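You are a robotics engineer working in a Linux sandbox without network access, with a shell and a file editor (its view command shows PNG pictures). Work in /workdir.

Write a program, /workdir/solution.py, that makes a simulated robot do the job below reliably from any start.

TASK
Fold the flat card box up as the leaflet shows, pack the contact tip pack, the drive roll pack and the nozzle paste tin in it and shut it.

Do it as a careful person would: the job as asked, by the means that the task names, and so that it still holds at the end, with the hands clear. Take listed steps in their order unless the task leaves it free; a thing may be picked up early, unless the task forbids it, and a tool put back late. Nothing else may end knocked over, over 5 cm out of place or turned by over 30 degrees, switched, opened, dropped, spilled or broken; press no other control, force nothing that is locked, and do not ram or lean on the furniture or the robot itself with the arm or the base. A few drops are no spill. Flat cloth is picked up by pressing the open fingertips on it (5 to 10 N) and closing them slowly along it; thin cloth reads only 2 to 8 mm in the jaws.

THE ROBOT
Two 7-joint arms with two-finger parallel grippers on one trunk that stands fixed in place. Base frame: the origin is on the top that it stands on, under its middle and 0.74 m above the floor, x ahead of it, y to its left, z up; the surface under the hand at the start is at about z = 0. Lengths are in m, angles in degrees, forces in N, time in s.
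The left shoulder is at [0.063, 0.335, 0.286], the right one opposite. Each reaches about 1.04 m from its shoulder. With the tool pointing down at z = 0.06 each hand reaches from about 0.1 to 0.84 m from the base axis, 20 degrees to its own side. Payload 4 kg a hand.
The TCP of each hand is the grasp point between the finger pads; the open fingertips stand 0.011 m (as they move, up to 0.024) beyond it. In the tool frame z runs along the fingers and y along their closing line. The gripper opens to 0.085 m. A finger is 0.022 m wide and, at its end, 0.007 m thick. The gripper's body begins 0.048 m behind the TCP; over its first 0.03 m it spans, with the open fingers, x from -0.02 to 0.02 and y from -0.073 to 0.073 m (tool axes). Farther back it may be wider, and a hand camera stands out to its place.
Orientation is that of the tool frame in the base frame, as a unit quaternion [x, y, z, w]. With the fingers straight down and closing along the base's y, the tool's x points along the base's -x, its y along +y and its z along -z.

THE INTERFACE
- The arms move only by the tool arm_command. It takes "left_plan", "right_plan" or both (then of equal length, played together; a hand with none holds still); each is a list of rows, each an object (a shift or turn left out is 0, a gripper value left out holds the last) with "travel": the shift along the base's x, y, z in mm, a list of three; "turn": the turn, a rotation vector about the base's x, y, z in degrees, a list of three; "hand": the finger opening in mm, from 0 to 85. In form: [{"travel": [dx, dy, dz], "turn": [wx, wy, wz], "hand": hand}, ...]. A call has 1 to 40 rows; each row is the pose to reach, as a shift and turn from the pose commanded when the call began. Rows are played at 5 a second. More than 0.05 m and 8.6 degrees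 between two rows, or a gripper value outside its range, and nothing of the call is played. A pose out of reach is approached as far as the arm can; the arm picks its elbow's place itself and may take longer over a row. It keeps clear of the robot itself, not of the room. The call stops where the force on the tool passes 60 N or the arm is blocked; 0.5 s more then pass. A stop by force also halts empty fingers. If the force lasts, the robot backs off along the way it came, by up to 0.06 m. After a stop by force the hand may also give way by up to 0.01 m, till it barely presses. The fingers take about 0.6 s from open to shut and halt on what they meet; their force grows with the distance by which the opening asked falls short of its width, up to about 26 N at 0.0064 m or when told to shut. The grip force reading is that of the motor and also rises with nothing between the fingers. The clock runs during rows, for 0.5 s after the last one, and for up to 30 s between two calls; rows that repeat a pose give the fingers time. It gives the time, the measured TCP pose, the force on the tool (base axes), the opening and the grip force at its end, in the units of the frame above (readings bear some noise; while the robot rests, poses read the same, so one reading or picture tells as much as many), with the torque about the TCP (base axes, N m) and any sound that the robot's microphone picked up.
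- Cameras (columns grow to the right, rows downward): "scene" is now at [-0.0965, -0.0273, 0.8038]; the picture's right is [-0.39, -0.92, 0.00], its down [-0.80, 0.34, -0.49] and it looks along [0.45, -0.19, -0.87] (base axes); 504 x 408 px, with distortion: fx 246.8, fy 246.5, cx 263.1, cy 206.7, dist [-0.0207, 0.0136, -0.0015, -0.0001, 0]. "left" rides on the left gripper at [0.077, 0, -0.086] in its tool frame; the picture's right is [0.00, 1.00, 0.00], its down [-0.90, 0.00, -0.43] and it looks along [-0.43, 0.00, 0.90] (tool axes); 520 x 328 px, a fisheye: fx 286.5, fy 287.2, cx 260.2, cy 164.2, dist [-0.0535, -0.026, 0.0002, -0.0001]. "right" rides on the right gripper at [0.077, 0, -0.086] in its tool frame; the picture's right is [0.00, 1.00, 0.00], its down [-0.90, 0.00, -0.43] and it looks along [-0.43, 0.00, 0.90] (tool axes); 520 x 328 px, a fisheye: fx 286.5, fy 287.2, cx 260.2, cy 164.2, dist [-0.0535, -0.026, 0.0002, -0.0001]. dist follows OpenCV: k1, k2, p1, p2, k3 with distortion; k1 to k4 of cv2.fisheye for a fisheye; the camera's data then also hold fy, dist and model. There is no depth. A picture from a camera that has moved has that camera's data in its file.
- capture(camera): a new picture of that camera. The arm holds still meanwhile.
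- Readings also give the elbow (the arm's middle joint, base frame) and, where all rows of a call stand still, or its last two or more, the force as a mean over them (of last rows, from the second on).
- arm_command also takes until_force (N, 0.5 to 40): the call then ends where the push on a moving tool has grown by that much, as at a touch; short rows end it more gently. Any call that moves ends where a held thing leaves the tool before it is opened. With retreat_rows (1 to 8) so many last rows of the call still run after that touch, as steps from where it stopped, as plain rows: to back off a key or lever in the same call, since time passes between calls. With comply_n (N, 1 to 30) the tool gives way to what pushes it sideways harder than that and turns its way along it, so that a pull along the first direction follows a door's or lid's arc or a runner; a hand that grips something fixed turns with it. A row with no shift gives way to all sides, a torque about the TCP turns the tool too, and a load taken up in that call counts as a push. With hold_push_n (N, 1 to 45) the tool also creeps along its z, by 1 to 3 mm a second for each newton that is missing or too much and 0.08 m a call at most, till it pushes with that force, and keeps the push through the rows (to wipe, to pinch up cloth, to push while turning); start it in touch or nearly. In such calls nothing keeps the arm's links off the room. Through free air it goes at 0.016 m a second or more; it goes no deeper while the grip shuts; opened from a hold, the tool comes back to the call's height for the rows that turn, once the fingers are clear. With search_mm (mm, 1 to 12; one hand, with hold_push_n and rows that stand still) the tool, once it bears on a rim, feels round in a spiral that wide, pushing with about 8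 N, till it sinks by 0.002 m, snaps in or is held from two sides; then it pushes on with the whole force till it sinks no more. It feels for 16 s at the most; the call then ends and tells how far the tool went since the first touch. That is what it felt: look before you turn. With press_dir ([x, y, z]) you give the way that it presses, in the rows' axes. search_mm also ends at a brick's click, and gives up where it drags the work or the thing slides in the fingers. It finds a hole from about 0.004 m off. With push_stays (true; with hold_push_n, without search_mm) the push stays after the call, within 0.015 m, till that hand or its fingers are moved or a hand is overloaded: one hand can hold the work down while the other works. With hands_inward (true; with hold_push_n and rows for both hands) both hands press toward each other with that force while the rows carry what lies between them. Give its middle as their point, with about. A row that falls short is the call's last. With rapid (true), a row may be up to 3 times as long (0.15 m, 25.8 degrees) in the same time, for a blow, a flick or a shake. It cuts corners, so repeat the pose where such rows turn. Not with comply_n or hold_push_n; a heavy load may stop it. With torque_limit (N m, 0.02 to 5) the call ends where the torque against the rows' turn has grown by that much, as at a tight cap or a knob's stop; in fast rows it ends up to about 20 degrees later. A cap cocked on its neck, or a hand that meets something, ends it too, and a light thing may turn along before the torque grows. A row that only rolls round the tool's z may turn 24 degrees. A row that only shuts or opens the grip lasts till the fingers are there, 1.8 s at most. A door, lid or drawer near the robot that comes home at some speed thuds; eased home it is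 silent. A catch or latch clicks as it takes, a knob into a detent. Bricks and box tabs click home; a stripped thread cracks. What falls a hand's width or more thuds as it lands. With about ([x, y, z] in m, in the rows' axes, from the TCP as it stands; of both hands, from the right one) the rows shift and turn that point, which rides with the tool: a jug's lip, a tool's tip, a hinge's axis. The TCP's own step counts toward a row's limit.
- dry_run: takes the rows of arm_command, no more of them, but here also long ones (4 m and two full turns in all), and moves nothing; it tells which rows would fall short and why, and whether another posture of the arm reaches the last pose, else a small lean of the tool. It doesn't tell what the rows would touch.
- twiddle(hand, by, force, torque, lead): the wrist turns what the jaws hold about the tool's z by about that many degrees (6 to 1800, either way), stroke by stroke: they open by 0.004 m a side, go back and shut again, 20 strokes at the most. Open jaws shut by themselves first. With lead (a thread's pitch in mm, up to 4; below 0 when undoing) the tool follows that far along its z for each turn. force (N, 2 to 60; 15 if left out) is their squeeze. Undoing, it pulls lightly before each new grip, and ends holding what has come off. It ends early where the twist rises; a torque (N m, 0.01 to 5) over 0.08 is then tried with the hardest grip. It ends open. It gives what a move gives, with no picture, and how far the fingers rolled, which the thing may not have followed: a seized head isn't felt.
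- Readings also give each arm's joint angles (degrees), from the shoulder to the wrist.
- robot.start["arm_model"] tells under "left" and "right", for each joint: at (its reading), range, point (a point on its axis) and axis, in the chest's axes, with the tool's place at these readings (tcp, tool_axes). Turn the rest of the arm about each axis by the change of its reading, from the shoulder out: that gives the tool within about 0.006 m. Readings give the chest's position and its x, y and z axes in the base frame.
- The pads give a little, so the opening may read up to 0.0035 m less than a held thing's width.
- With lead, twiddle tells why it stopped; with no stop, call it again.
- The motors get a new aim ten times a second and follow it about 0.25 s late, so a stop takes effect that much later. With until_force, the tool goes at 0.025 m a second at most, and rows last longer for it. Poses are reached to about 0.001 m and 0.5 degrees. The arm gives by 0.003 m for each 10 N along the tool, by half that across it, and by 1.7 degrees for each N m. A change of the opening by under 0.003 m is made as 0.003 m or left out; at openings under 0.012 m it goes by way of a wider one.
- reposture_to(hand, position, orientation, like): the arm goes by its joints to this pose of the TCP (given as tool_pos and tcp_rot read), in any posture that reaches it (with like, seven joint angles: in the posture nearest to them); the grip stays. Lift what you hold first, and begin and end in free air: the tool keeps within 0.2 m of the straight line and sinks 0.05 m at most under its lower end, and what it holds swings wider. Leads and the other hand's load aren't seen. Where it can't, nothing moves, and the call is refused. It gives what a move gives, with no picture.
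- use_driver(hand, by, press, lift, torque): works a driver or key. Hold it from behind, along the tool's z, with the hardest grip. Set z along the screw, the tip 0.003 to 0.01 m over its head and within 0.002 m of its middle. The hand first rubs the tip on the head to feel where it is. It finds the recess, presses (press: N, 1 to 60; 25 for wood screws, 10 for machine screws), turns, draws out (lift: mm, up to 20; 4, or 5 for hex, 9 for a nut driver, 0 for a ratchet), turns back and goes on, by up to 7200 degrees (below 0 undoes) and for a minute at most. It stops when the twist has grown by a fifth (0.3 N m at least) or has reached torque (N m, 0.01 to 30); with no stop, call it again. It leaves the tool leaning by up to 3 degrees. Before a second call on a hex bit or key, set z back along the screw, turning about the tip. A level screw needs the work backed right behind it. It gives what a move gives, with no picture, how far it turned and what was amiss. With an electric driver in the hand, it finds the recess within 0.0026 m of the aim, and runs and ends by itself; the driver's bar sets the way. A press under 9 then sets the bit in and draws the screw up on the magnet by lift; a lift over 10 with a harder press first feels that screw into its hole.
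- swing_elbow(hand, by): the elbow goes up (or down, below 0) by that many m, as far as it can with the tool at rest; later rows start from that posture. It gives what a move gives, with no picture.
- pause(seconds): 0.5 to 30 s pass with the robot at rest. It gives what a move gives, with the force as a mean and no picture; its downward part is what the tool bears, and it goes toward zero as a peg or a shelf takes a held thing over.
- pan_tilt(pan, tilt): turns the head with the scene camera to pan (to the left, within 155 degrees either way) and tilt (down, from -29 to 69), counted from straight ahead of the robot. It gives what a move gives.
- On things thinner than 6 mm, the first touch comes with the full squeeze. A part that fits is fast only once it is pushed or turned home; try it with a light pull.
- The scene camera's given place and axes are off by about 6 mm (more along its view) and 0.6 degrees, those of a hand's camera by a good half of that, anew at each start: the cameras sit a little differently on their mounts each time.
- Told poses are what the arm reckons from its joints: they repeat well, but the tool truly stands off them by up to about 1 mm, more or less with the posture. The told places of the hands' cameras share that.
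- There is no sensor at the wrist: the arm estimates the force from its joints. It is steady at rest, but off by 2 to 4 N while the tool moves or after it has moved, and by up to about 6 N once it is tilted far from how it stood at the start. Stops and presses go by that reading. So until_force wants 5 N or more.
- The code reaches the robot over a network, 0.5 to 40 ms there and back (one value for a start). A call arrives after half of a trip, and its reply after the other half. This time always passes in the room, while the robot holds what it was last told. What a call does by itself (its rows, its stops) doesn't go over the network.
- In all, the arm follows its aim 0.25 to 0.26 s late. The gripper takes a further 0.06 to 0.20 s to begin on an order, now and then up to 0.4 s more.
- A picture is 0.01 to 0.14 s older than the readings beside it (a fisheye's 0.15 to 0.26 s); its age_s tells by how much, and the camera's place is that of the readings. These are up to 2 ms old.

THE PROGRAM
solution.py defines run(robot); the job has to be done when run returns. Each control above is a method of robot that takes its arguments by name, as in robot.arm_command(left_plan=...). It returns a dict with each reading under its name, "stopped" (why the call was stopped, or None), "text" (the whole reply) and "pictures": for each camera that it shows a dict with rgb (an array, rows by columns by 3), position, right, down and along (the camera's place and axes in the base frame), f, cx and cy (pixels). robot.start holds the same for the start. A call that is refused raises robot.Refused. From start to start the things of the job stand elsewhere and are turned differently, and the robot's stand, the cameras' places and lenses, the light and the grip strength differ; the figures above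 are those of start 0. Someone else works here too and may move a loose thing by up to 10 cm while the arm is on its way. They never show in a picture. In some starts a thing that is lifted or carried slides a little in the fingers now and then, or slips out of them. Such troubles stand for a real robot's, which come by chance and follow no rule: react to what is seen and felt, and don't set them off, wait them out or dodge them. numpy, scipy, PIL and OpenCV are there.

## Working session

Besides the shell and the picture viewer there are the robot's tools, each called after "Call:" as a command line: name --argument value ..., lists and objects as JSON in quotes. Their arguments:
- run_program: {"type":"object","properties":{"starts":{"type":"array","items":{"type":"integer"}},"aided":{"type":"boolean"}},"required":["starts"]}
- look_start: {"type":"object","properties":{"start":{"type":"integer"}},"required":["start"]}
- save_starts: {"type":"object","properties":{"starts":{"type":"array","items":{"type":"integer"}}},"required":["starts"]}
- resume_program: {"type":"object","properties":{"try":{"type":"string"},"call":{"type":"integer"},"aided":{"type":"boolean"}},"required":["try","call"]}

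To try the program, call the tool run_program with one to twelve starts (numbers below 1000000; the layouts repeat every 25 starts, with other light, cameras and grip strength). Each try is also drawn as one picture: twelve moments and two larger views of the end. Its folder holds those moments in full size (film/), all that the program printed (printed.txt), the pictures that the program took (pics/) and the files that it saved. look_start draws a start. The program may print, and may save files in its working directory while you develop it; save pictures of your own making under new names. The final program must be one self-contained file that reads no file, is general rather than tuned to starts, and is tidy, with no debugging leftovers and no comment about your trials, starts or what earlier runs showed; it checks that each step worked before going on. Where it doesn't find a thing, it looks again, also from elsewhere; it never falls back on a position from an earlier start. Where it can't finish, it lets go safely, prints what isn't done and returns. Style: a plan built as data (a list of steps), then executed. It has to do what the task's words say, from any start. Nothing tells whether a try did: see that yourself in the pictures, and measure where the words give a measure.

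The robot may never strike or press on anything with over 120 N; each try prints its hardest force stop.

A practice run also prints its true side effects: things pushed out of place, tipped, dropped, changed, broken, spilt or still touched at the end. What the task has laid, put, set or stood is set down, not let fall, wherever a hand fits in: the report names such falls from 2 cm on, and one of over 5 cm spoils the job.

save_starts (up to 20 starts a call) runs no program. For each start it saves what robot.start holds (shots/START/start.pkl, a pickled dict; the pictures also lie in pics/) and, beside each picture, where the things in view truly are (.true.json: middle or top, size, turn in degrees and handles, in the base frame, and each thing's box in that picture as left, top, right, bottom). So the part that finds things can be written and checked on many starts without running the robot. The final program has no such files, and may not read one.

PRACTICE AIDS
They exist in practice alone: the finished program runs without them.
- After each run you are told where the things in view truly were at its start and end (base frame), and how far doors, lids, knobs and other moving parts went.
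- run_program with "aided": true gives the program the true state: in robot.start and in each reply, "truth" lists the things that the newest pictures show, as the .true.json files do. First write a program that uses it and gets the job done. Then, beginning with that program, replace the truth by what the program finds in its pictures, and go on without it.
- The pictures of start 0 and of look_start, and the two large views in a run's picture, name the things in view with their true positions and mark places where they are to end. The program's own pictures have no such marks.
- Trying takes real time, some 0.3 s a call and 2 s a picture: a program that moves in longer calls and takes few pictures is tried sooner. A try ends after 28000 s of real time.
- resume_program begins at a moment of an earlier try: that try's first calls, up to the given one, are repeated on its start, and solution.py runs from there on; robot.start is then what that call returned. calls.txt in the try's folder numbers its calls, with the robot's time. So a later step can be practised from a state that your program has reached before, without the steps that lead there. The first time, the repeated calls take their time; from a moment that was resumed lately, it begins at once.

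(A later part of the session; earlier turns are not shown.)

View /workdir/pics/ends.png

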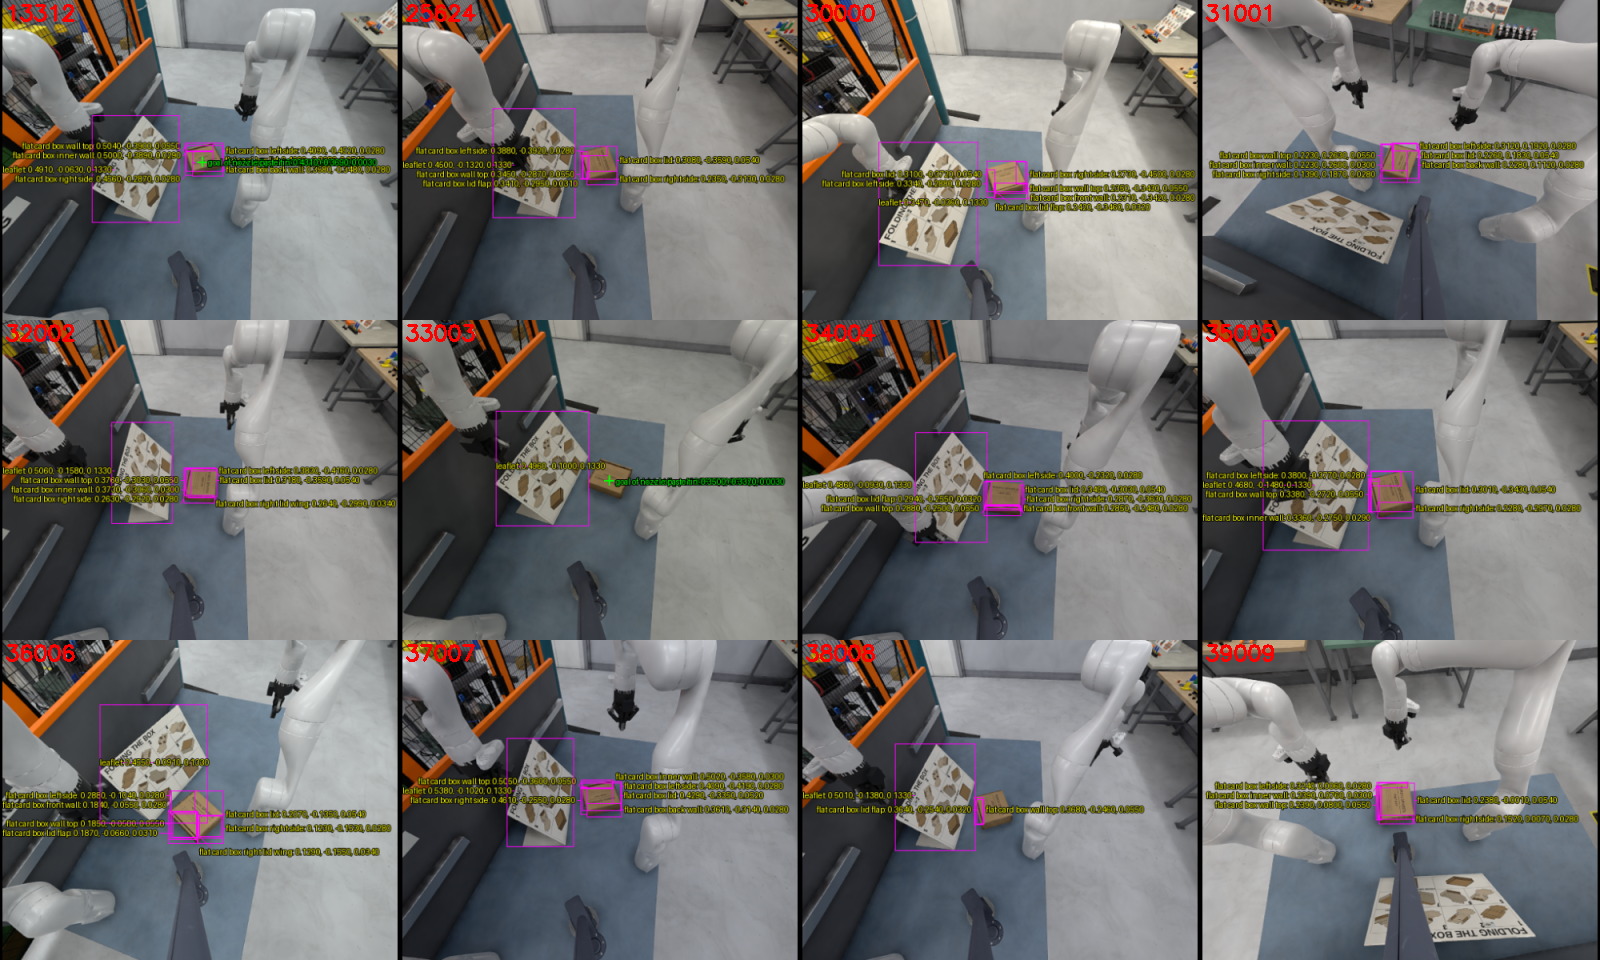

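```bash
cd /workdir && ls pics | head -40
```

```text
blank.png
ends.png
leaf.png
leaf0.png
ortho.png
sheet.png
top.png
v.png
```

View /workdir/pics/leaf.png

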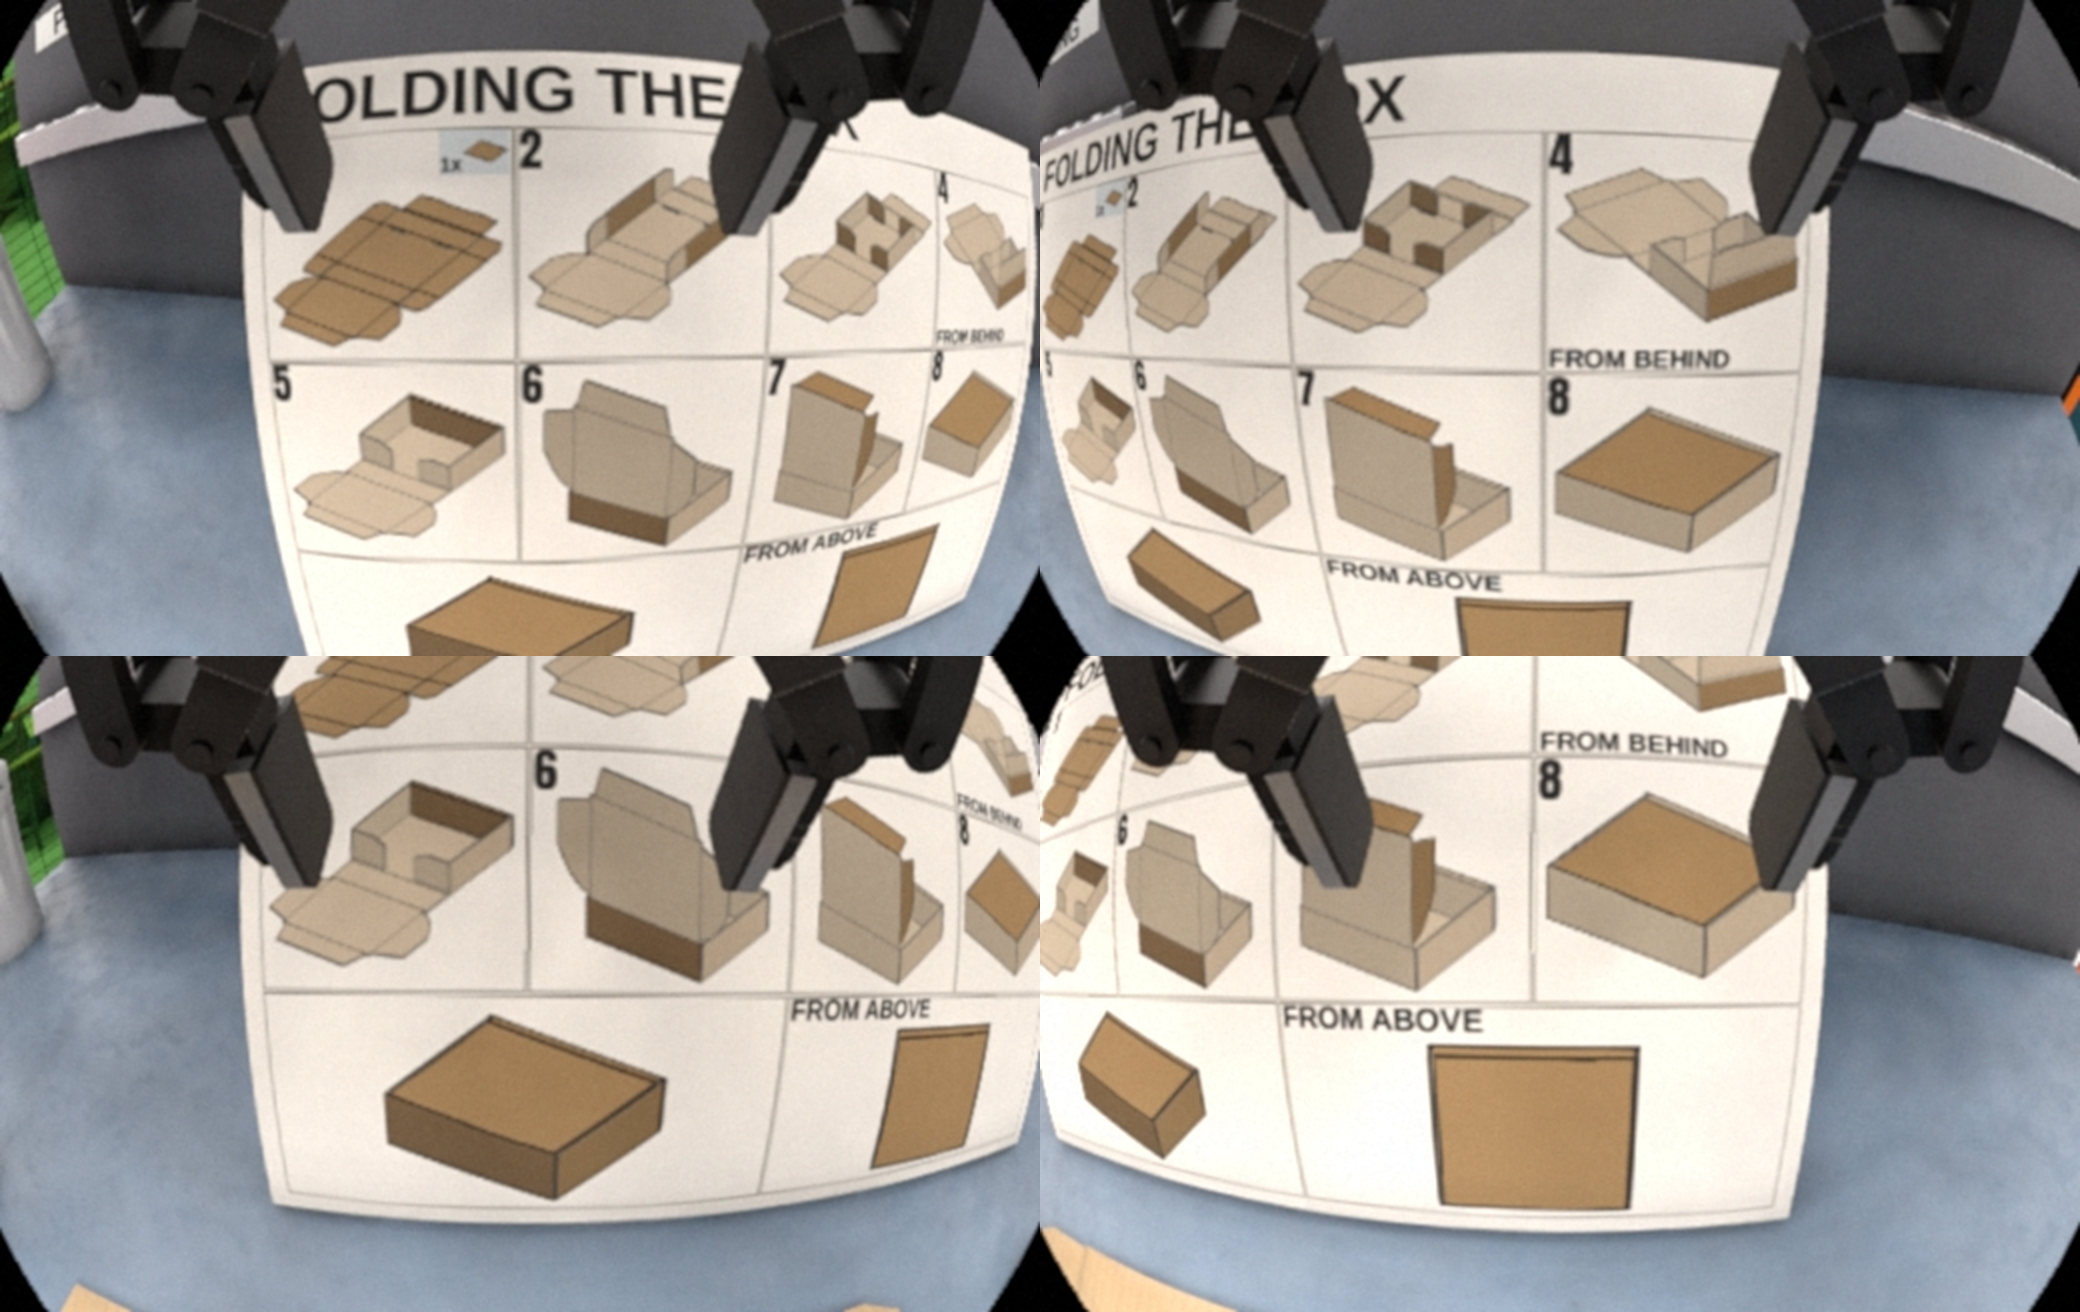

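Call:
run_program --starts '[40010,41011,42012,43013,44014,45015,46016,47017,48018,49019,50020,51021]'

```text
start 40010: the program ran to its end; ended at 1019 s after 670 calls; force stops 0; side effects: none; picture: runs/100_start40010/film.png
truly, at the start (base frame, m): flat card box middle [0.27, -0.39, 0.002], turned 70.0 degrees; contact tip pack middle [0.36, -0.639, 0.009], turned 122.0 degrees; flat card box inside top [0.269, -0.389, 0.003], turned 70.0 degrees; drive roll pack middle [0.469, -0.545, 0.009], turned -60.0 degrees; nozzle paste tin middle [0.459, -0.68, 0.01], turned -27.0 degrees; leaflet middle [0.546, -0.211, 0.133], turned -66.0 degrees; flat card box left front ear middle [0.328, -0.531, 0.002], turned to -0.0 degrees (shut 90.0, open 0.0); flat card box inner wall middle [0.423, -0.445, 0.002], turned to -0.0 degrees (shut 90.0, open 0.0); flat card box wall top middle [0.395, -0.435, 0.002], turned to -0.0 degrees (shut 90.0, open 0.0); flat card box front wall middle [0.367, -0.425, 0.002], turned to -0.0 degrees (shut 90.0, open 0.0); flat card box left side middle [0.232, -0.496, 0.002], turned to -0.0 degrees (shut 90.0, open 0.0); flat card box right front ear middle [0.405, -0.318, 0.002], turned to -0.0 degrees (shut 90.0, open 0.0); flat card box right side middle [0.309, -0.283, 0.002], turned to -0.0 degrees (shut 90.0, open 0.0); flat card box left back ear middle [0.135, -0.461, 0.002], turned to 0.0 degrees (shut 90.0, open 0.0)
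truly, at the end (base frame, m): leaflet middle [0.546, -0.211, 0.133], turned -66.0 degrees; flat card box wall top middle [0.228, -0.247, 0.055], turned to 79.3 degrees (shut 90.0, open 0.0); flat card box right side middle [0.317, -0.178, 0.028], turned to 89.9 degrees (shut 90.0, open 0.0); flat card box right lid wing middle [0.312, -0.173, 0.033], turned to 93.1 degrees (shut 90.0, open 0.0); flat card box front wall middle [0.228, -0.251, 0.028], turned to 89.6 degrees (shut 90.0, open 0.0); flat card box inner wall middle [0.228, -0.244, 0.03], turned to 99.8 degrees (shut 90.0, open 0.0); flat card box lid flap middle [0.228, -0.239, 0.03], turned to 86.6 degrees (shut 90.0, open 0.0); flat card box lid middle [0.231, -0.167, 0.053], turned to 93.2 degrees (shut 90.0, open 0.0); flat card box back wall middle [0.234, -0.096, 0.028], turned to 87.8 degrees (shut 90.0, open 0.0); flat card box left lid wing middle [0.15, -0.167, 0.033], turned to 93.4 degrees (shut 90.0, open 0.0); flat card box left side middle [0.145, -0.17, 0.028], turned to 90.6 degrees (shut 90.0, open 0.0)
truly, parts that move: flat card box left front ear turns from 90 (shut) to 0 (open) degrees: -0 at the start, -72.1 to 172 on the way, 89.6 at the end; flat card box inner wall turns from 90 (shut) to 0 (open) degrees: -0 at the start, -0 to 108.9 on the way, 99.8 at the end; flat card box wall top turns from 90 (shut) to 0 (open) degrees: -0 at the start, -0 to 91.8 on the way, 79.3 at the end; flat card box front wall turns from 90 (shut) to 0 (open) degrees: -0 at the start, -0.1 to 90.5 on the way, 89.6 at the end; flat card box left side turns from 90 (shut) to 0 (open) degrees: -0 at the start, -0 to 159 on the way, 90.6 at the end; flat card box right front ear turns from 90 (shut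) to 0 (open) degrees: -0 at the start, -69.3 to 172 on the way, 89.6 at the end; flat card box right side turns from 90 (shut) to 0 (open) degrees: -0 at the start, -0 to 158.2 on the way, 89.9 at the end; flat card box left back ear turns from 90 (shut) to 0 (open) degrees: 0 at the start, -72.1 to 172 on the way, 90.7 at the end
Done: raise the right side
Done: raise the left side
Done: fold the right back ear in
Done: fold the right front ear in
Done: fold the left back ear in
Done: fold the left front ear in
Done: roll the front wall over the ears and lock it
Done: bend the lid's flap up as a handle
Done: fold the back wall up and lay the lid back
Done: fold the lid's left wing
Done: fold the lid's flap
Done: fold the lid's right wing
Setback: the contact tip pack is not where it was
Once more: pack the contact tip pack
Done: pack the contact tip pack
Done: pack the drive roll pack
Done: pack the nozzle paste tin
Done: shut the lid and tuck it in

start 41011: the program ran to its end; ended at 1025 s after 673 calls; force stops 0; side effects: none; picture: runs/100_start41011/film.png
truly, at the start (base frame, m): flat card box middle [0.273, -0.413, 0.002], turned 19.0 degrees; contact tip pack middle [0.491, -0.542, 0.009], turned -123.0 degrees; flat card box inside top [0.272, -0.411, 0.003], turned 19.0 degrees; drive roll pack middle [0.427, -0.637, 0.009], turned -52.0 degrees; nozzle paste tin middle [0.578, -0.592, 0.01], turned -117.0 degrees; leaflet middle [0.52, -0.192, 0.133], turned -45.0 degrees; flat card box right front ear middle [0.413, -0.474, 0.002], turned to -0.0 degrees (shut 90.0, open 0.0); flat card box right side middle [0.38, -0.377, 0.002], turned to -0.0 degrees (shut 90.0, open 0.0); flat card box front wall middle [0.306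, -0.511, 0.002], turned to -0.0 degrees (shut 90.0, open 0.0); flat card box wall top middle [0.316, -0.539, 0.002], turned to -0.0 degrees (shut 90.0, open 0.0); flat card box inner wall middle [0.325, -0.567, 0.002], turned to -0.0 degrees (shut 90.0, open 0.0); flat card box right back ear middle [0.347, -0.28, 0.002], turned to 0.0 degrees (shut 90.0, open 0.0); flat card box right lid wing middle [0.304, -0.186, 0.002], turned to 0.0 degrees (shut 90.0, open 0.0); flat card box back wall middle [0.24, -0.315, 0.002], turned to -0.0 degrees (shut 90.0, open 0.0); flat card box left front ear middle [0.199, -0.546, 0.002], turned to -0.0 degrees (shut 90.0, open 0.0); flat card box left side middle [0.166, -0.449, 0.002], turned to -0.0 degrees (shut 90.0, open 0.0)
truly, at the end (base frame, m): flat card box middle [0.281, -0.274, 0.002], turned -136.0 degrees; flat card box wall top middle [0.229, -0.221, 0.055], turned to 82.9 degrees (shut 90.0, open 0.0); flat card box front wall middle [0.227, -0.219, 0.028], turned to 89.5 degrees (shut 90.0, open 0.0); flat card box lid flap middle [0.235, -0.227, 0.033], turned to 87.6 degrees (shut 90.0, open 0.0); flat card box inner wall middle [0.232, -0.224, 0.029], turned to 96.3 degrees (shut 90.0, open 0.0); flat card box left side middle [0.343, -0.214, 0.028], turned to 89.9 degrees (shut 90.0, open 0.0)
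truly, parts that move: flat card box right front ear turns from 90 (shut) to 0 (open) degrees: -0 at the start, -75.4 to 172 on the way, 89.6 at the end; flat card box right side turns from 90 (shut) to 0 (open) degrees: -0 at the start, -0 to 160.1 on the way, 90.9 at the end; flat card box front wall turns from 90 (shut) to 0 (open) degrees: -0 at the start, -0 to 90.7 on the way, 89.5 at the end; flat card box wall top turns from 90 (shut) to 0 (open) degrees: -0 at the start, -0 to 98.5 on the way, 82.9 at the end; flat card box inner wall turns from 90 (shut) to 0 (open) degrees: -0 at the start, -0 to 108.8 on the way, 96.3 at the end; flat card box right back ear turns from 90 (shut) to 0 (open) degrees: 0 at the start, -75.4 to 172.1 on the way, 90.7 at the end; flat card box right lid wing turns from 90 (shut) to 0 (open) degrees: 0 at the start, 0 to 158 on the way, 92.5 at the end; flat card box back wall turns from 90 (shut) to 0 (open) degrees: -0 at the start, -0.2 to 90.5 on the way, 87.7 at the end
Done: raise the right side
Done: raise the left side
Done: fold the left back ear in
Done: fold the right front ear in
Done: fold the right back ear in
Done: fold the left front ear in
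Done: roll the front wall over the ears and lock it
Done: bend the lid's flap up as a handle
Done: fold the back wall up and lay the lid back
Done: fold the lid's left wing
Done: fold the lid's flap
Done: fold the lid's right wing
Done: pack the contact tip pack
Done: pack the drive roll pack
Done: pack the nozzle paste tin
Done: shut the lid and tuck it in

start 42012: the program ran to its end; ended at 1188 s after 769 calls; force stops 0; side effects: none; picture: runs/100_start42012/film.png
truly, at the start (base frame, m): flat card box middle [0.281, -0.35, 0.002], turned 39.0 degrees; contact tip pack middle [0.43, -0.714, 0.009], turned -146.0 degrees; flat card box inside top [0.28, -0.348, 0.003], turned 39.0 degrees; drive roll pack middle [0.392, -0.583, 0.009], turned -179.0 degrees; nozzle paste tin middle [0.612, -0.626, 0.01], turned -98.0 degrees; leaflet middle [0.491, -0.063, 0.133], turned -47.0 degrees; flat card box right lid wing middle [0.232, -0.126, 0.002], turned to 0.0 degrees (shut 90.0, open 0.0); flat card box right back ear middle [0.305, -0.199, 0.002], turned to 0.0 degrees (shut 90.0, open 0.0); flat card box inner wall middle [0.383, -0.476, 0.002], turned to -0.0 degrees (shut 90.0, open 0.0); flat card box right side middle [0.369, -0.278, 0.002], turned to -0.0 degrees (shut 90.0, open 0.0); flat card box wall top middle [0.365, -0.453, 0.002], turned to -0.0 degrees (shut 90.0, open 0.0); flat card box front wall middle [0.346, -0.43, 0.002], turned to -0.0 degrees (shut 90.0, open 0.0); flat card box lid middle [0.155, -0.193, 0.002], turned to 0.0 degrees (shut 90.0, open 0.0); flat card box back wall middle [0.216, -0.269, 0.002], turned to -0.0 degrees (shut 90.0, open 0.0); flat card box left front ear middle [0.258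, -0.5, 0.002], turned to -0.0 degrees (shut 90.0, open 0.0); flat card box right front ear middle [0.434, -0.358, 0.002], turned to -0.0 degrees (shut 90.0, open 0.0)
truly, at the end (base frame, m): flat card box middle [0.259, -0.234, 0.002], turned -145.0 degrees; flat card box wall top middle [0.217, -0.174, 0.055], turned to 82.2 degrees (shut 90.0, open 0.0); flat card box front wall middle [0.215, -0.171, 0.028], turned to 89.5 degrees (shut 90.0, open 0.0); flat card box lid flap middle [0.222, -0.18, 0.033], turned to 87.7 degrees (shut 90.0, open 0.0); leaflet middle [0.491, -0.063, 0.133], turned -47.0 degrees; flat card box inner wall middle [0.219, -0.177, 0.029], turned to 96.9 degrees (shut 90.0, open 0.0); flat card box left side middle [0.33, -0.185, 0.028], turned to 89.7 degrees (shut 90.0, open 0.0); flat card box lid middle [0.263, -0.24, 0.055], turned to 92.0 degrees (shut 90.0, open 0.0)
truly, parts that move: flat card box right lid wing turns from 90 (shut) to 0 (open) degrees: 0 at the start, 0 to 157.7 on the way, 92.4 at the end; flat card box right back ear turns from 90 (shut) to 0 (open) degrees: 0 at the start, -71.1 to 172 on the way, 90.3 at the end; flat card box inner wall turns from 90 (shut) to 0 (open) degrees: -0 at the start, -0 to 109.1 on the way, 96.9 at the end; flat card box right side turns from 90 (shut) to 0 (open) degrees: -0 at the start, -0 to 158.7 on the way, 90.2 at the end; flat card box wall top turns from 90 (shut) to 0 (open) degrees: -0 at the start, -0 to 91.7 on the way, 82.2 at the end; flat card box front wall turns from 90 (shut) to 0 (open) degrees: -0 at the start, -0.1 to 90.5 on the way, 89.5 at the end; flat card box lid turns from 90 (shut) to 0 (open) degrees: 0 at the start, -0.2 to 92.3 on the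 way, 92 at the end; flat card box back wall turns from 90 (shut) to 0 (open) degrees: -0 at the start, -0.4 to 90.5 on the way, 87.6 at the end
Done: raise the right side
Done: raise the left side
Done: fold the left front ear in
Done: fold the left back ear in
Done: fold the right front ear in
Done: fold the right back ear in
Done: roll the front wall over the ears and lock it
Done: bend the lid's flap up as a handle
Done: fold the back wall up and lay the lid back
Done: fold the lid's flap
Done: fold the lid's right wing
Done: fold the lid's left wing
Setback: the fingers did not close on the contact tip pack
Once more: pack the contact tip pack
Done: pack the contact tip pack
Done: pack the drive roll pack
Done: pack the nozzle paste tin
Done: shut the lid and tuck it in

start 43013: the program ran to its end; ended at 1229 s after 855 calls; force stops 0; side effects: none; picture: runs/100_start43013/film.png
truly, at the start (base frame, m): flat card box middle [0.085, -0.167, 0.002], turned -177.0 degrees; contact tip pack middle [0.155, 0.272, 0.009], turned 142.0 degrees; flat card box inside top [0.085, -0.168, 0.003], turned -177.0 degrees; drive roll pack middle [0.246, 0.243, 0.009], turned -83.0 degrees; nozzle paste tin middle [0.131, 0.107, 0.01], turned -119.0 degrees; flat card box left front ear middle [0.193, -0.059, 0.002], turned to -0.0 degrees (shut 90.0, open 0.0); flat card box left side middle [0.198, -0.161, 0.002], turned to -0.0 degrees (shut 90.0, open 0.0); flat card box inner wall middle [0.077, -0.004, 0.002], turned to -0.0 degrees (shut 90.0, open 0.0); flat card box wall top middle [0.078, -0.034, 0.002], turned to -0.0 degrees (shut 90.0, open 0.0); flat card box front wall middle [0.08, -0.063, 0.002], turned to -0.0 degrees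 (shut 90.0, open 0.0)
truly, at the end (base frame, m): flat card box middle [0.21, -0.106, 0.002], turned -43.0 degrees; flat card box right lid wing middle [0.272, -0.159, 0.035], turned to 91.6 degrees (shut 90.0, open 0.0); flat card box right side middle [0.273, -0.165, 0.028], turned to 91.0 degrees (shut 90.0, open 0.0); flat card box right back ear middle [0.302, -0.092, 0.028], turned to 90.4 degrees (shut 90.0, open 0.0); flat card box lid middle [0.215, -0.101, 0.055], turned to 92.0 degrees (shut 90.0, open 0.0); flat card box wall top middle [0.16, -0.16, 0.055], turned to 83.2 degrees (shut 90.0, open 0.0); flat card box back wall middle [0.264, -0.05, 0.028], turned to 87.6 degrees (shut 90.0, open 0.0); flat card box lid flap middle [0.166, -0.154, 0.033], turned to 87.7 degrees (shut 90.0, open 0.0); flat card box inner wall middle [0.163, -0.157, 0.029], turned to 96.0 degrees (shut 90.0, open 0.0); flat card box front wall middle [0.158, -0.162, 0.028], turned to 89.5 degrees (shut 90.0, open 0.0); flat card box left side middle [0.148, -0.047, 0.028], turned to 91.2 degrees (shut 90.0, open 0.0)
truly, parts that move: flat card box left front ear turns from 90 (shut) to 0 (open) degrees: -0 at the start, -76.4 to 172 on the way, 89.6 at the end; flat card box left side turns from 90 (shut) to 0 (open) degrees: -0 at the start, -0 to 160.4 on the way, 91.2 at the end; flat card box inner wall turns from 90 (shut) to 0 (open) degrees: -0 at the start, -0 to 109 on the way, 96 at the end; flat card box wall top turns from 90 (shut) to 0 (open) degrees: -0 at the start, -0 to 97.7 on the way, 83.2 at the end; flat card box front wall turns from 90 (shut) to 0 (open) degrees: -0 at the start, -0 to 90.7 on the way, 89.5 at the end; flat card box left lid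 wing turns from 90 (shut) to 0 (open) degrees: 0 at the start, 0 to 156.5 on the way, 91.3 at the end; flat card box left back ear turns from 90 (shut) to 0 (open) degrees: 0 at the start, -76.4 to 172 on the way, 90.5 at the end; flat card box lid flap turns from 90 (shut) to 0 (open) degrees: 0 at the start, -20.5 to 120.7 on the way, 87.7 at the end
Done: raise the left side
Done: raise the right side
Done: fold the left back ear in
Done: fold the left front ear in
Done: fold the right front ear in
Done: fold the right back ear in
Done: roll the front wall over the ears and lock it
Done: bend the lid's flap up as a handle
Done: fold the back wall up and lay the lid back
Done: fold the lid's left wing
Done: fold the lid's flap
Setback: a pose was out of reach
Once more: fold the lid's right wing
Done: fold the lid's right wing
Done: pack the contact tip pack
Done: pack the drive roll pack
Done: pack the nozzle paste tin
Done: shut the lid and tuck it in

start 44014: the program ran to its end; ended at 1022 s after 657 calls; force stops 0; side effects: none; picture: runs/100_start44014/film.png
truly, at the start (base frame, m): flat card box middle [0.301, -0.362, 0.002], turned 66.0 degrees; contact tip pack middle [0.337, -0.615, 0.009], turned 99.0 degrees; flat card box inside top [0.299, -0.362, 0.003], turned 66.0 degrees; drive roll pack middle [0.418, -0.551, 0.009], turned 99.0 degrees; nozzle paste tin middle [0.485, -0.642, 0.01], turned -180.0 degrees; leaflet middle [0.561, -0.154, 0.133], turned -33.0 degrees; flat card box right back ear middle [0.253, -0.218, 0.002], turned to 0.0 degrees (shut 90.0, open 0.0); flat card box right side middle [0.347, -0.259, 0.002], turned to -0.0 degrees (shut 90.0, open 0.0); flat card box left front ear middle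 [0.349, -0.507, 0.002], turned to -0.0 degrees (shut 90.0, open 0.0); flat card box inner wall middle [0.45, -0.428, 0.002], turned to -0.0 degrees (shut 90.0, open 0.0); flat card box right lid wing middle [0.155, -0.187, 0.002], turned to 0.0 degrees (shut 90.0, open 0.0); flat card box right front ear middle [0.44, -0.3, 0.002], turned to -0.0 degrees (shut 90.0, open 0.0); flat card box wall top middle [0.423, -0.416, 0.002], turned to -0.0 degrees (shut 90.0, open 0.0); flat card box front wall middle [0.396, -0.404, 0.002], turned to -0.0 degrees (shut 90.0, open 0.0); flat card box left side middle [0.256, -0.466, 0.002], turned to -0.0 degrees (shut 90.0, open 0.0); flat card box back wall middle [0.206, -0.321, 0.002], turned to -0.0 degrees (shut 90.0, open 0.0)
truly, at the end (base frame, m): flat card box left side middle [0.411, -0.458, 0.028], turned to 90.8 degrees (shut 90.0, open 0.0); flat card box left lid wing middle [0.409, -0.452, 0.032], turned to 92.5 degrees (shut 90.0, open 0.0); flat card box wall top middle [0.507, -0.398, 0.055], turned to 79.3 degrees (shut 90.0, open 0.0); flat card box lid middle [0.431, -0.374, 0.052], turned to 93.9 degrees (shut 90.0, open 0.0); flat card box inner wall middle [0.504, -0.397, 0.03], turned to 99.8 degrees (shut 90.0, open 0.0); flat card box lid flap middle [0.499, -0.396, 0.028], turned to 85.9 degrees (shut 90.0, open 0.0); flat card box front wall middle [0.511, -0.399, 0.028], turned to 89.6 degrees (shut 90.0, open 0.0); flat card box back wall middle [0.363, -0.353, 0.028], turned to 87.8 degrees (shut 90.0, open 0.0); flat card box right lid wing middle [0.457, -0.298, 0.032], turned to 93.3 degrees (shut 90.0, open 0.0); leaflet middle [0.561, -0.154, 0.133], turned -33.0 degrees; flat card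 box right side middle [0.463, -0.294, 0.028], turned to 89.8 degrees (shut 90.0, open 0.0)
truly, parts that move: flat card box right back ear turns from 90 (shut) to 0 (open) degrees: 0 at the start, -75.2 to 172 on the way, 90.6 at the end; flat card box right side turns from 90 (shut) to 0 (open) degrees: -0 at the start, -0 to 160 on the way, 89.8 at the end; flat card box left front ear turns from 90 (shut) to 0 (open) degrees: -0 at the start, -72.9 to 172 on the way, 89.6 at the end; flat card box inner wall turns from 90 (shut) to 0 (open) degrees: -0 at the start, -0 to 108.6 on the way, 99.8 at the end; flat card box right lid wing turns from 90 (shut) to 0 (open) degrees: 0 at the start, 0 to 159.7 on the way, 93.3 at the end; flat card box right front ear turns from 90 (shut) to 0 (open) degrees: -0 at the start, -75.3 to 172 on the way, 89.6 at the end; flat card box wall top turns from 90 (shut) to 0 (open) degrees: -0 at the start, -0 to 88.7 on the way, 79.3 at the end; flat card box front wall turns from 90 (shut) to 0 (open) degrees: -0 at the start, -0.1 to 90.5 on the way, 89.6 at the end
Done: raise the right side
Done: raise the left side
Done: fold the right back ear in
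Done: fold the right front ear in
Done: fold the left front ear in
Done: fold the left back ear in
Done: roll the front wall over the ears and lock it
Done: bend the lid's flap up as a handle
Done: fold the back wall up and lay the lid back
Done: fold the lid's left wing
Done: fold the lid's right wing
Done: fold the lid's flap
Done: pack the contact tip pack
Done: pack the drive roll pack
Done: pack the nozzle paste tin
Done: shut the lid and tuck it in

start 45015: the program ran to its end; ended at 951 s after 627 calls; force stops 0; side effects: none; picture: runs/100_start45015/film.png
truly, at the start (base frame, m): flat card box middle [0.293, -0.336, 0.002], turned 67.0 degrees; contact tip pack middle [0.39, -0.644, 0.009], turned -110.0 degrees; flat card box inside top [0.292, -0.335, 0.003], turned 67.0 degrees; drive roll pack middle [0.484, -0.592, 0.009], turned 177.0 degrees; nozzle paste tin middle [0.279, -0.549, 0.01], turned 110.0 degrees; leaflet middle [0.516, -0.125, 0.133], turned -53.0 degrees; flat card box left front ear middle [0.344, -0.48, 0.002], turned to -0.0 degrees (shut 90.0, open 0.0); flat card box inner wall middle [0.443, -0.399, 0.002], turned to -0.0 degrees (shut 90.0, open 0.0); flat card box wall top middle [0.416, -0.388, 0.002], turned to -0.0 degrees (shut 90.0, open 0.0); flat card box front wall middle [0.388, -0.376, 0.002], turned to -0.0 degrees (shut 90.0, open 0.0); flat card box left side middle [0.249, -0.44, 0.002], turned to -0.0 degrees (shut 90.0, open 0.0); flat card box right front ear middle [0.432, -0.272, 0.002], turned to -0.0 degrees (shut 90.0, open 0.0); flat card box right side middle [0.337, -0.232, 0.002], turned to -0.0 degrees (shut 90.0, open 0.0); flat card box left back ear middle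 [0.155, -0.4, 0.002], turned to 0.0 degrees (shut 90.0, open 0.0)
truly, at the end (base frame, m): flat card box inside top [0.336, -0.309, 0.003], turned 40.0 degrees; leaflet middle [0.516, -0.125, 0.133], turned -53.0 degrees; flat card box wall top middle [0.384, -0.367, 0.055], turned to 80.8 degrees (shut 90.0, open 0.0); flat card box left side middle [0.271, -0.366, 0.028], turned to 90.5 degrees (shut 90.0, open 0.0); flat card box front wall middle [0.386, -0.37, 0.028], turned to 89.5 degrees (shut 90.0, open 0.0); flat card box inner wall middle [0.382, -0.364, 0.029], turned to 98.3 degrees (shut 90.0, open 0.0); flat card box lid flap middle [0.379, -0.361, 0.028], turned to 85.9 degrees (shut 90.0, open 0.0); flat card box right lid wing middle [0.397, -0.256, 0.032], turned to 93.2 degrees (shut 90.0, open 0.0); flat card box right side middle [0.404, -0.256, 0.028], turned to 90.7 degrees (shut 90.0, open 0.0)
truly, parts that move: flat card box left front ear turns from 90 (shut) to 0 (open) degrees: -0 at the start, -71.5 to 172 on the way, 89.6 at the end; flat card box inner wall turns from 90 (shut) to 0 (open) degrees: -0 at the start, -0 to 108.9 on the way, 98.3 at the end; flat card box wall top turns from 90 (shut) to 0 (open) degrees: -0 at the start, -0 to 94.8 on the way, 80.8 at the end; flat card box front wall turns from 90 (shut) to 0 (open) degrees: -0 at the start, -0.1 to 90.5 on the way, 89.5 at the end; flat card box left side turns from 90 (shut) to 0 (open) degrees: -0 at the start, -0 to 158.8 on the way, 90.5 at the end; flat card box right front ear turns from 90 (shut) to 0 (open) degrees: -0 at the start, -75.2 to 172 on the way, 89.6 at the end; flat card box right side turns from 90 (shut) to 0 (open) degrees: -0 at the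 start, -0 to 160 on the way, 90.7 at the end; flat card box left back ear turns from 90 (shut) to 0 (open) degrees: 0 at the start, -71.4 to 172 on the way, 90.7 at the end
Done: raise the right side
Done: raise the left side
Done: fold the right back ear in
Done: fold the left front ear in
Done: fold the right front ear in
Done: fold the left back ear in
Done: roll the front wall over the ears and lock it
Done: bend the lid's flap up as a handle
Done: fold the back wall up and lay the lid back
Done: fold the lid's flap
Done: fold the lid's left wing
Done: fold the lid's right wing
Done: pack the contact tip pack
Done: pack the drive roll pack
Done: pack the nozzle paste tin
Done: shut the lid and tuck it in

start 46016: the program ran to its end; ended at 1084 s after 710 calls; force stops 0; side effects: none; picture: runs/100_start46016/film.png
truly, at the start (base frame, m): flat card box middle [0.12, -0.17, 0.002], turned -163.0 degrees; contact tip pack middle [0.213, 0.136, 0.009], turned -141.0 degrees; flat card box inside top [0.121, -0.172, 0.003], turned -163.0 degrees; drive roll pack middle [0.135, 0.139, 0.009], turned -85.0 degrees; nozzle paste tin middle [0.174, 0.324, 0.01], turned -31.0 degrees; flat card box left back ear middle [0.258, -0.236, 0.002], turned to 0.0 degrees (shut 90.0, open 0.0); flat card box left side middle [0.229, -0.138, 0.002], turned to -0.0 degrees (shut 90.0, open 0.0); flat card box left front ear middle [0.199, -0.04, 0.002], turned to -0.0 degrees (shut 90.0, open 0.0); flat card box left lid wing middle [0.277, -0.337, 0.002], turned to 0.0 degrees (shut 90.0, open 0.0); flat card box back wall middle [0.15, -0.269, 0.002], turned to -0.0 degrees (shut 90.0, open 0.0); flat card box lid middle [0.178, -0.363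, 0.002], turned to 0.0 degrees (shut 90.0, open 0.0); flat card box front wall middle [0.09, -0.071, 0.002], turned to -0.0 degrees (shut 90.0, open 0.0)
truly, at the end (base frame, m): flat card box wall top middle [0.233, -0.261, 0.055], turned to 80.1 degrees (shut 90.0, open 0.0); flat card box back wall middle [0.238, -0.11, 0.028], turned to 87.7 degrees (shut 90.0, open 0.0); flat card box front wall middle [0.233, -0.265, 0.028], turned to 89.6 degrees (shut 90.0, open 0.0); flat card box inner wall middle [0.233, -0.258, 0.03], turned to 99.0 degrees (shut 90.0, open 0.0); flat card box lid flap middle [0.233, -0.253, 0.032], turned to 87.3 degrees (shut 90.0, open 0.0); flat card box right lid wing middle [0.316, -0.187, 0.034], turned to 93.1 degrees (shut 90.0, open 0.0); flat card box right side middle [0.322, -0.191, 0.028], turned to 90.1 degrees (shut 90.0, open 0.0); flat card box lid middle [0.236, -0.181, 0.054], turned to 92.4 degrees (shut 90.0, open 0.0); flat card box left lid wing middle [0.155, -0.181, 0.034], turned to 93.1 degrees (shut 90.0, open 0.0); flat card box left side middle [0.149, -0.185, 0.028], turned to 90.3 degrees (shut 90.0, open 0.0)
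truly, parts that move: flat card box left back ear turns from 90 (shut) to 0 (open) degrees: 0 at the start, -72.1 to 172 on the way, 90.5 at the end; flat card box left side turns from 90 (shut) to 0 (open) degrees: -0 at the start, -0 to 159 on the way, 90.3 at the end; flat card box left front ear turns from 90 (shut) to 0 (open) degrees: -0 at the start, -72.1 to 172 on the way, 89.6 at the end; flat card box left lid wing turns from 90 (shut) to 0 (open) degrees: 0 at the start, 0 to 159.1 on the way, 93.1 at the end; flat card box back wall turns from 90 (shut) to 0 (open) degrees: -0 at the start, -0.8 to 90.5 on the way, 87.7 at the end; flat card box lid turns from 90 (shut) to 0 (open) degrees: 0 at the start, -1.1 to 92.4 on the way, 92.4 at the end; flat card box front wall turns from 90 (shut) to 0 (open) degrees: -0 at the start, -0 to 91.1 on the way, 89.6 at the end; flat card box lid flap turns from 90 (shut) to 0 (open) degrees: 0 at the start, -20.3 to 119 on the way, 87.3 at the end
Done: raise the left side
Done: raise the right side
Done: fold the left back ear in
Done: fold the left front ear in
Done: fold the right front ear in
Done: fold the right back ear in
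Done: roll the front wall over the ears and lock it
Done: bend the lid's flap up as a handle
Done: fold the back wall up and lay the lid back
Done: fold the lid's flap
Done: fold the lid's right wing
Done: fold the lid's left wing
Done: pack the contact tip pack
Done: pack the drive roll pack
Done: pack the nozzle paste tin
Done: shut the lid and tuck it in

start 47017: the program ran to its end; ended at 1090 s after 723 calls; force stops 0; side effects: none; picture: runs/100_start47017/film.png
truly, at the start (base frame, m): flat card box middle [0.172, -0.17, 0.002], turned 162.0 degrees; contact tip pack middle [0.203, 0.308, 0.009], turned 42.0 degrees; flat card box inside top [0.171, -0.171, 0.003], turned 162.0 degrees; drive roll pack middle [0.208, 0.163, 0.009], turned -157.0 degrees; nozzle paste tin middle [0.037, 0.095, 0.01], turned -129.0 degrees; flat card box left front ear middle [0.311, -0.108, 0.002], turned to -0.0 degrees (shut 90.0, open 0.0); flat card box inner wall middle [0.223, -0.015, 0.002], turned to -0.0 degrees (shut 90.0, open 0.0); flat card box wall top middle [0.214, -0.043, 0.002], turned to -0.0 degrees (shut 90.0, open 0.0); flat card box front wall middle [0.204, -0.072, 0.002], turned to -0.0 degrees (shut 90.0, open 0.0); flat card box left side middle [0.279, -0.206, 0.002], turned to -0.0 degrees (shut 90.0, open 0.0); flat card box right front ear middle [0.097, -0.037, 0.002], turned to -0.0 degrees (shut 90.0, open 0.0); flat card box left back ear middle [0.246, -0.303, 0.002], turned to 0.0 degrees (shut 90.0, open 0.0)
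truly, at the end (base frame, m): flat card box middle [0.236, 0.002, 0.002], turned 179.0 degrees; flat card box wall top middle [0.237, 0.076, 0.055], turned to 80.7 degrees (shut 90.0, open 0.0); flat card box front wall middle [0.237, 0.079, 0.028], turned to 89.5 degrees (shut 90.0, open 0.0); flat card box inner wall middle [0.237, 0.072, 0.029], turned to 98.4 degrees (shut 90.0, open 0.0); flat card box lid flap middle [0.237, 0.068, 0.032], turned to 87.3 degrees (shut 90.0, open 0.0); flat card box lid middle [0.236, -0.005, 0.054], turned to 92.4 degrees (shut 90.0, open 0.0); flat card box left side middle [0.322, 0.001, 0.028], turned to 90.9 degrees (shut 90.0, open 0.0); flat card box back wall middle [0.235, -0.075, 0.028], turned to 87.7 degrees (shut 90.0, open 0.0); flat card box right lid wing middle [0.155, 0.0, 0.034], turned to 92.4 degrees (shut 90.0, open 0.0); flat card box right side middle [0.15, 0.004, 0.028], turned to 90.6 degrees (shut 90.0, open 0.0)
truly, parts that move: flat card box left front ear turns from 90 (shut) to 0 (open) degrees: -0 at the start, -73.1 to 172.1 on the way, 89.6 at the end; flat card box inner wall turns from 90 (shut) to 0 (open) degrees: -0 at the start, -0 to 109 on the way, 98.4 at the end; flat card box wall top turns from 90 (shut) to 0 (open) degrees: -0 at the start, -0 to 97.2 on the way, 80.7 at the end; flat card box front wall turns from 90 (shut) to 0 (open) degrees: -0 at the start, -0.1 to 90.6 on the way, 89.5 at the end; flat card box left side turns from 90 (shut) to 0 (open) degrees: -0 at the start, -0 to 159.3 on the way, 90.9 at the end; flat card box right front ear turns from 90 (shut) to 0 (open) degrees: -0 at the start, -72.6 to 172.1 on the way, 89.6 at the end; flat card box left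 back ear turns from 90 (shut) to 0 (open) degrees: 0 at the start, -73 to 172.1 on the way, 90.4 at the end; flat card box left lid wing turns from 90 (shut) to 0 (open) degrees: 0 at the start, 0 to 157.9 on the way, 92.4 at the end
Done: raise the right side
Done: raise the left side
Done: fold the left back ear in
Done: fold the left front ear in
Done: fold the right front ear in
Done: fold the right back ear in
Done: roll the front wall over the ears and lock it
Done: bend the lid's flap up as a handle
Done: fold the back wall up and lay the lid back
Done: fold the lid's left wing
Done: fold the lid's flap
Done: fold the lid's right wing
Done: pack the contact tip pack
Done: pack the drive roll pack
Done: pack the nozzle paste tin
Done: shut the lid and tuck it in

start 48018: the program ran to its end; ended at 1201 s after 798 calls; force stops 0; side effects: none; picture: runs/100_start48018/film.png
truly, at the start (base frame, m): flat card box middle [0.095, -0.137, 0.002], turned -179.0 degrees; contact tip pack middle [0.225, 0.176, 0.009], turned 38.0 degrees; flat card box inside top [0.095, -0.138, 0.003], turned -179.0 degrees; drive roll pack middle [0.099, 0.143, 0.009], turned 174.0 degrees; nozzle paste tin middle [0.004, 0.205, 0.01], turned -13.0 degrees; flat card box left front ear middle [0.207, -0.033, 0.002], turned to -0.0 degrees (shut 90.0, open 0.0); flat card box left side middle [0.208, -0.136, 0.002], turned to -0.0 degrees (shut 90.0, open 0.0); flat card box wall top middle [0.094, -0.004, 0.002], turned to -0.0 degrees (shut 90.0, open 0.0); flat card box inner wall middle [0.093, 0.026, 0.002], turned to -0.0 degrees (shut 90.0, open 0.0); flat card box front wall middle [0.094, -0.033, 0.002], turned to -0.0 degrees (shut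 90.0, open 0.0)
truly, at the end (base frame, m): flat card box middle [0.2, 0.11, 0.002], turned -133.0 degrees; flat card box back wall middle [0.257, 0.057, 0.028], turned to 87.7 degrees (shut 90.0, open 0.0); flat card box lid middle [0.205, 0.105, 0.054], turned to 92.4 degrees (shut 90.0, open 0.0); flat card box left lid wing middle [0.258, 0.167, 0.034], turned to 92.5 degrees (shut 90.0, open 0.0); flat card box left side middle [0.259, 0.173, 0.028], turned to 89.7 degrees (shut 90.0, open 0.0); flat card box right lid wing middle [0.148, 0.048, 0.034], turned to 93.4 degrees (shut 90.0, open 0.0); flat card box right side middle [0.141, 0.047, 0.028], turned to 90.8 degrees (shut 90.0, open 0.0); flat card box wall top middle [0.146, 0.16, 0.055], turned to 81.5 degrees (shut 90.0, open 0.0)
truly, parts that move: flat card box left front ear turns from 90 (shut) to 0 (open) degrees: -0 at the start, -72.8 to 172 on the way, 89.6 at the end; flat card box left side turns from 90 (shut) to 0 (open) degrees: -0 at the start, -0 to 159.2 on the way, 89.7 at the end; flat card box wall top turns from 90 (shut) to 0 (open) degrees: -0 at the start, -0 to 98.4 on the way, 81.5 at the end; flat card box inner wall turns from 90 (shut) to 0 (open) degrees: -0 at the start, -0 to 108.6 on the way, 97.7 at the end; flat card box front wall turns from 90 (shut) to 0 (open) degrees: -0 at the start, -0.1 to 90.9 on the way, 89.5 at the end; flat card box left back ear turns from 90 (shut) to 0 (open) degrees: 0 at the start, -72.7 to 172 on the way, 90.1 at the end; flat card box left lid wing turns from 90 (shut) to 0 (open) degrees: 0 at the start, 0 to 158.3 on the way, 92.5 at the end; flat card box back wall turns from 90 (shut) to 0 (open) degrees: -0 at the start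, -0.5 to 90.5 on the way, 87.7 at the end
Done: raise the left side
Done: raise the right side
Done: fold the left front ear in
Done: fold the left back ear in
Done: fold the right front ear in
Done: fold the right back ear in
Done: roll the front wall over the ears and lock it
Done: bend the lid's flap up as a handle
Done: fold the back wall up and lay the lid back
Done: fold the lid's left wing
Done: fold the lid's flap
Done: fold the lid's right wing
Done: pack the contact tip pack
Done: pack the drive roll pack
Done: pack the nozzle paste tin
Done: shut the lid and tuck it in

start 49019: the program ran to its end; ended at 958 s after 623 calls; force stops 0; side effects: none; picture: runs/100_start49019/film.png
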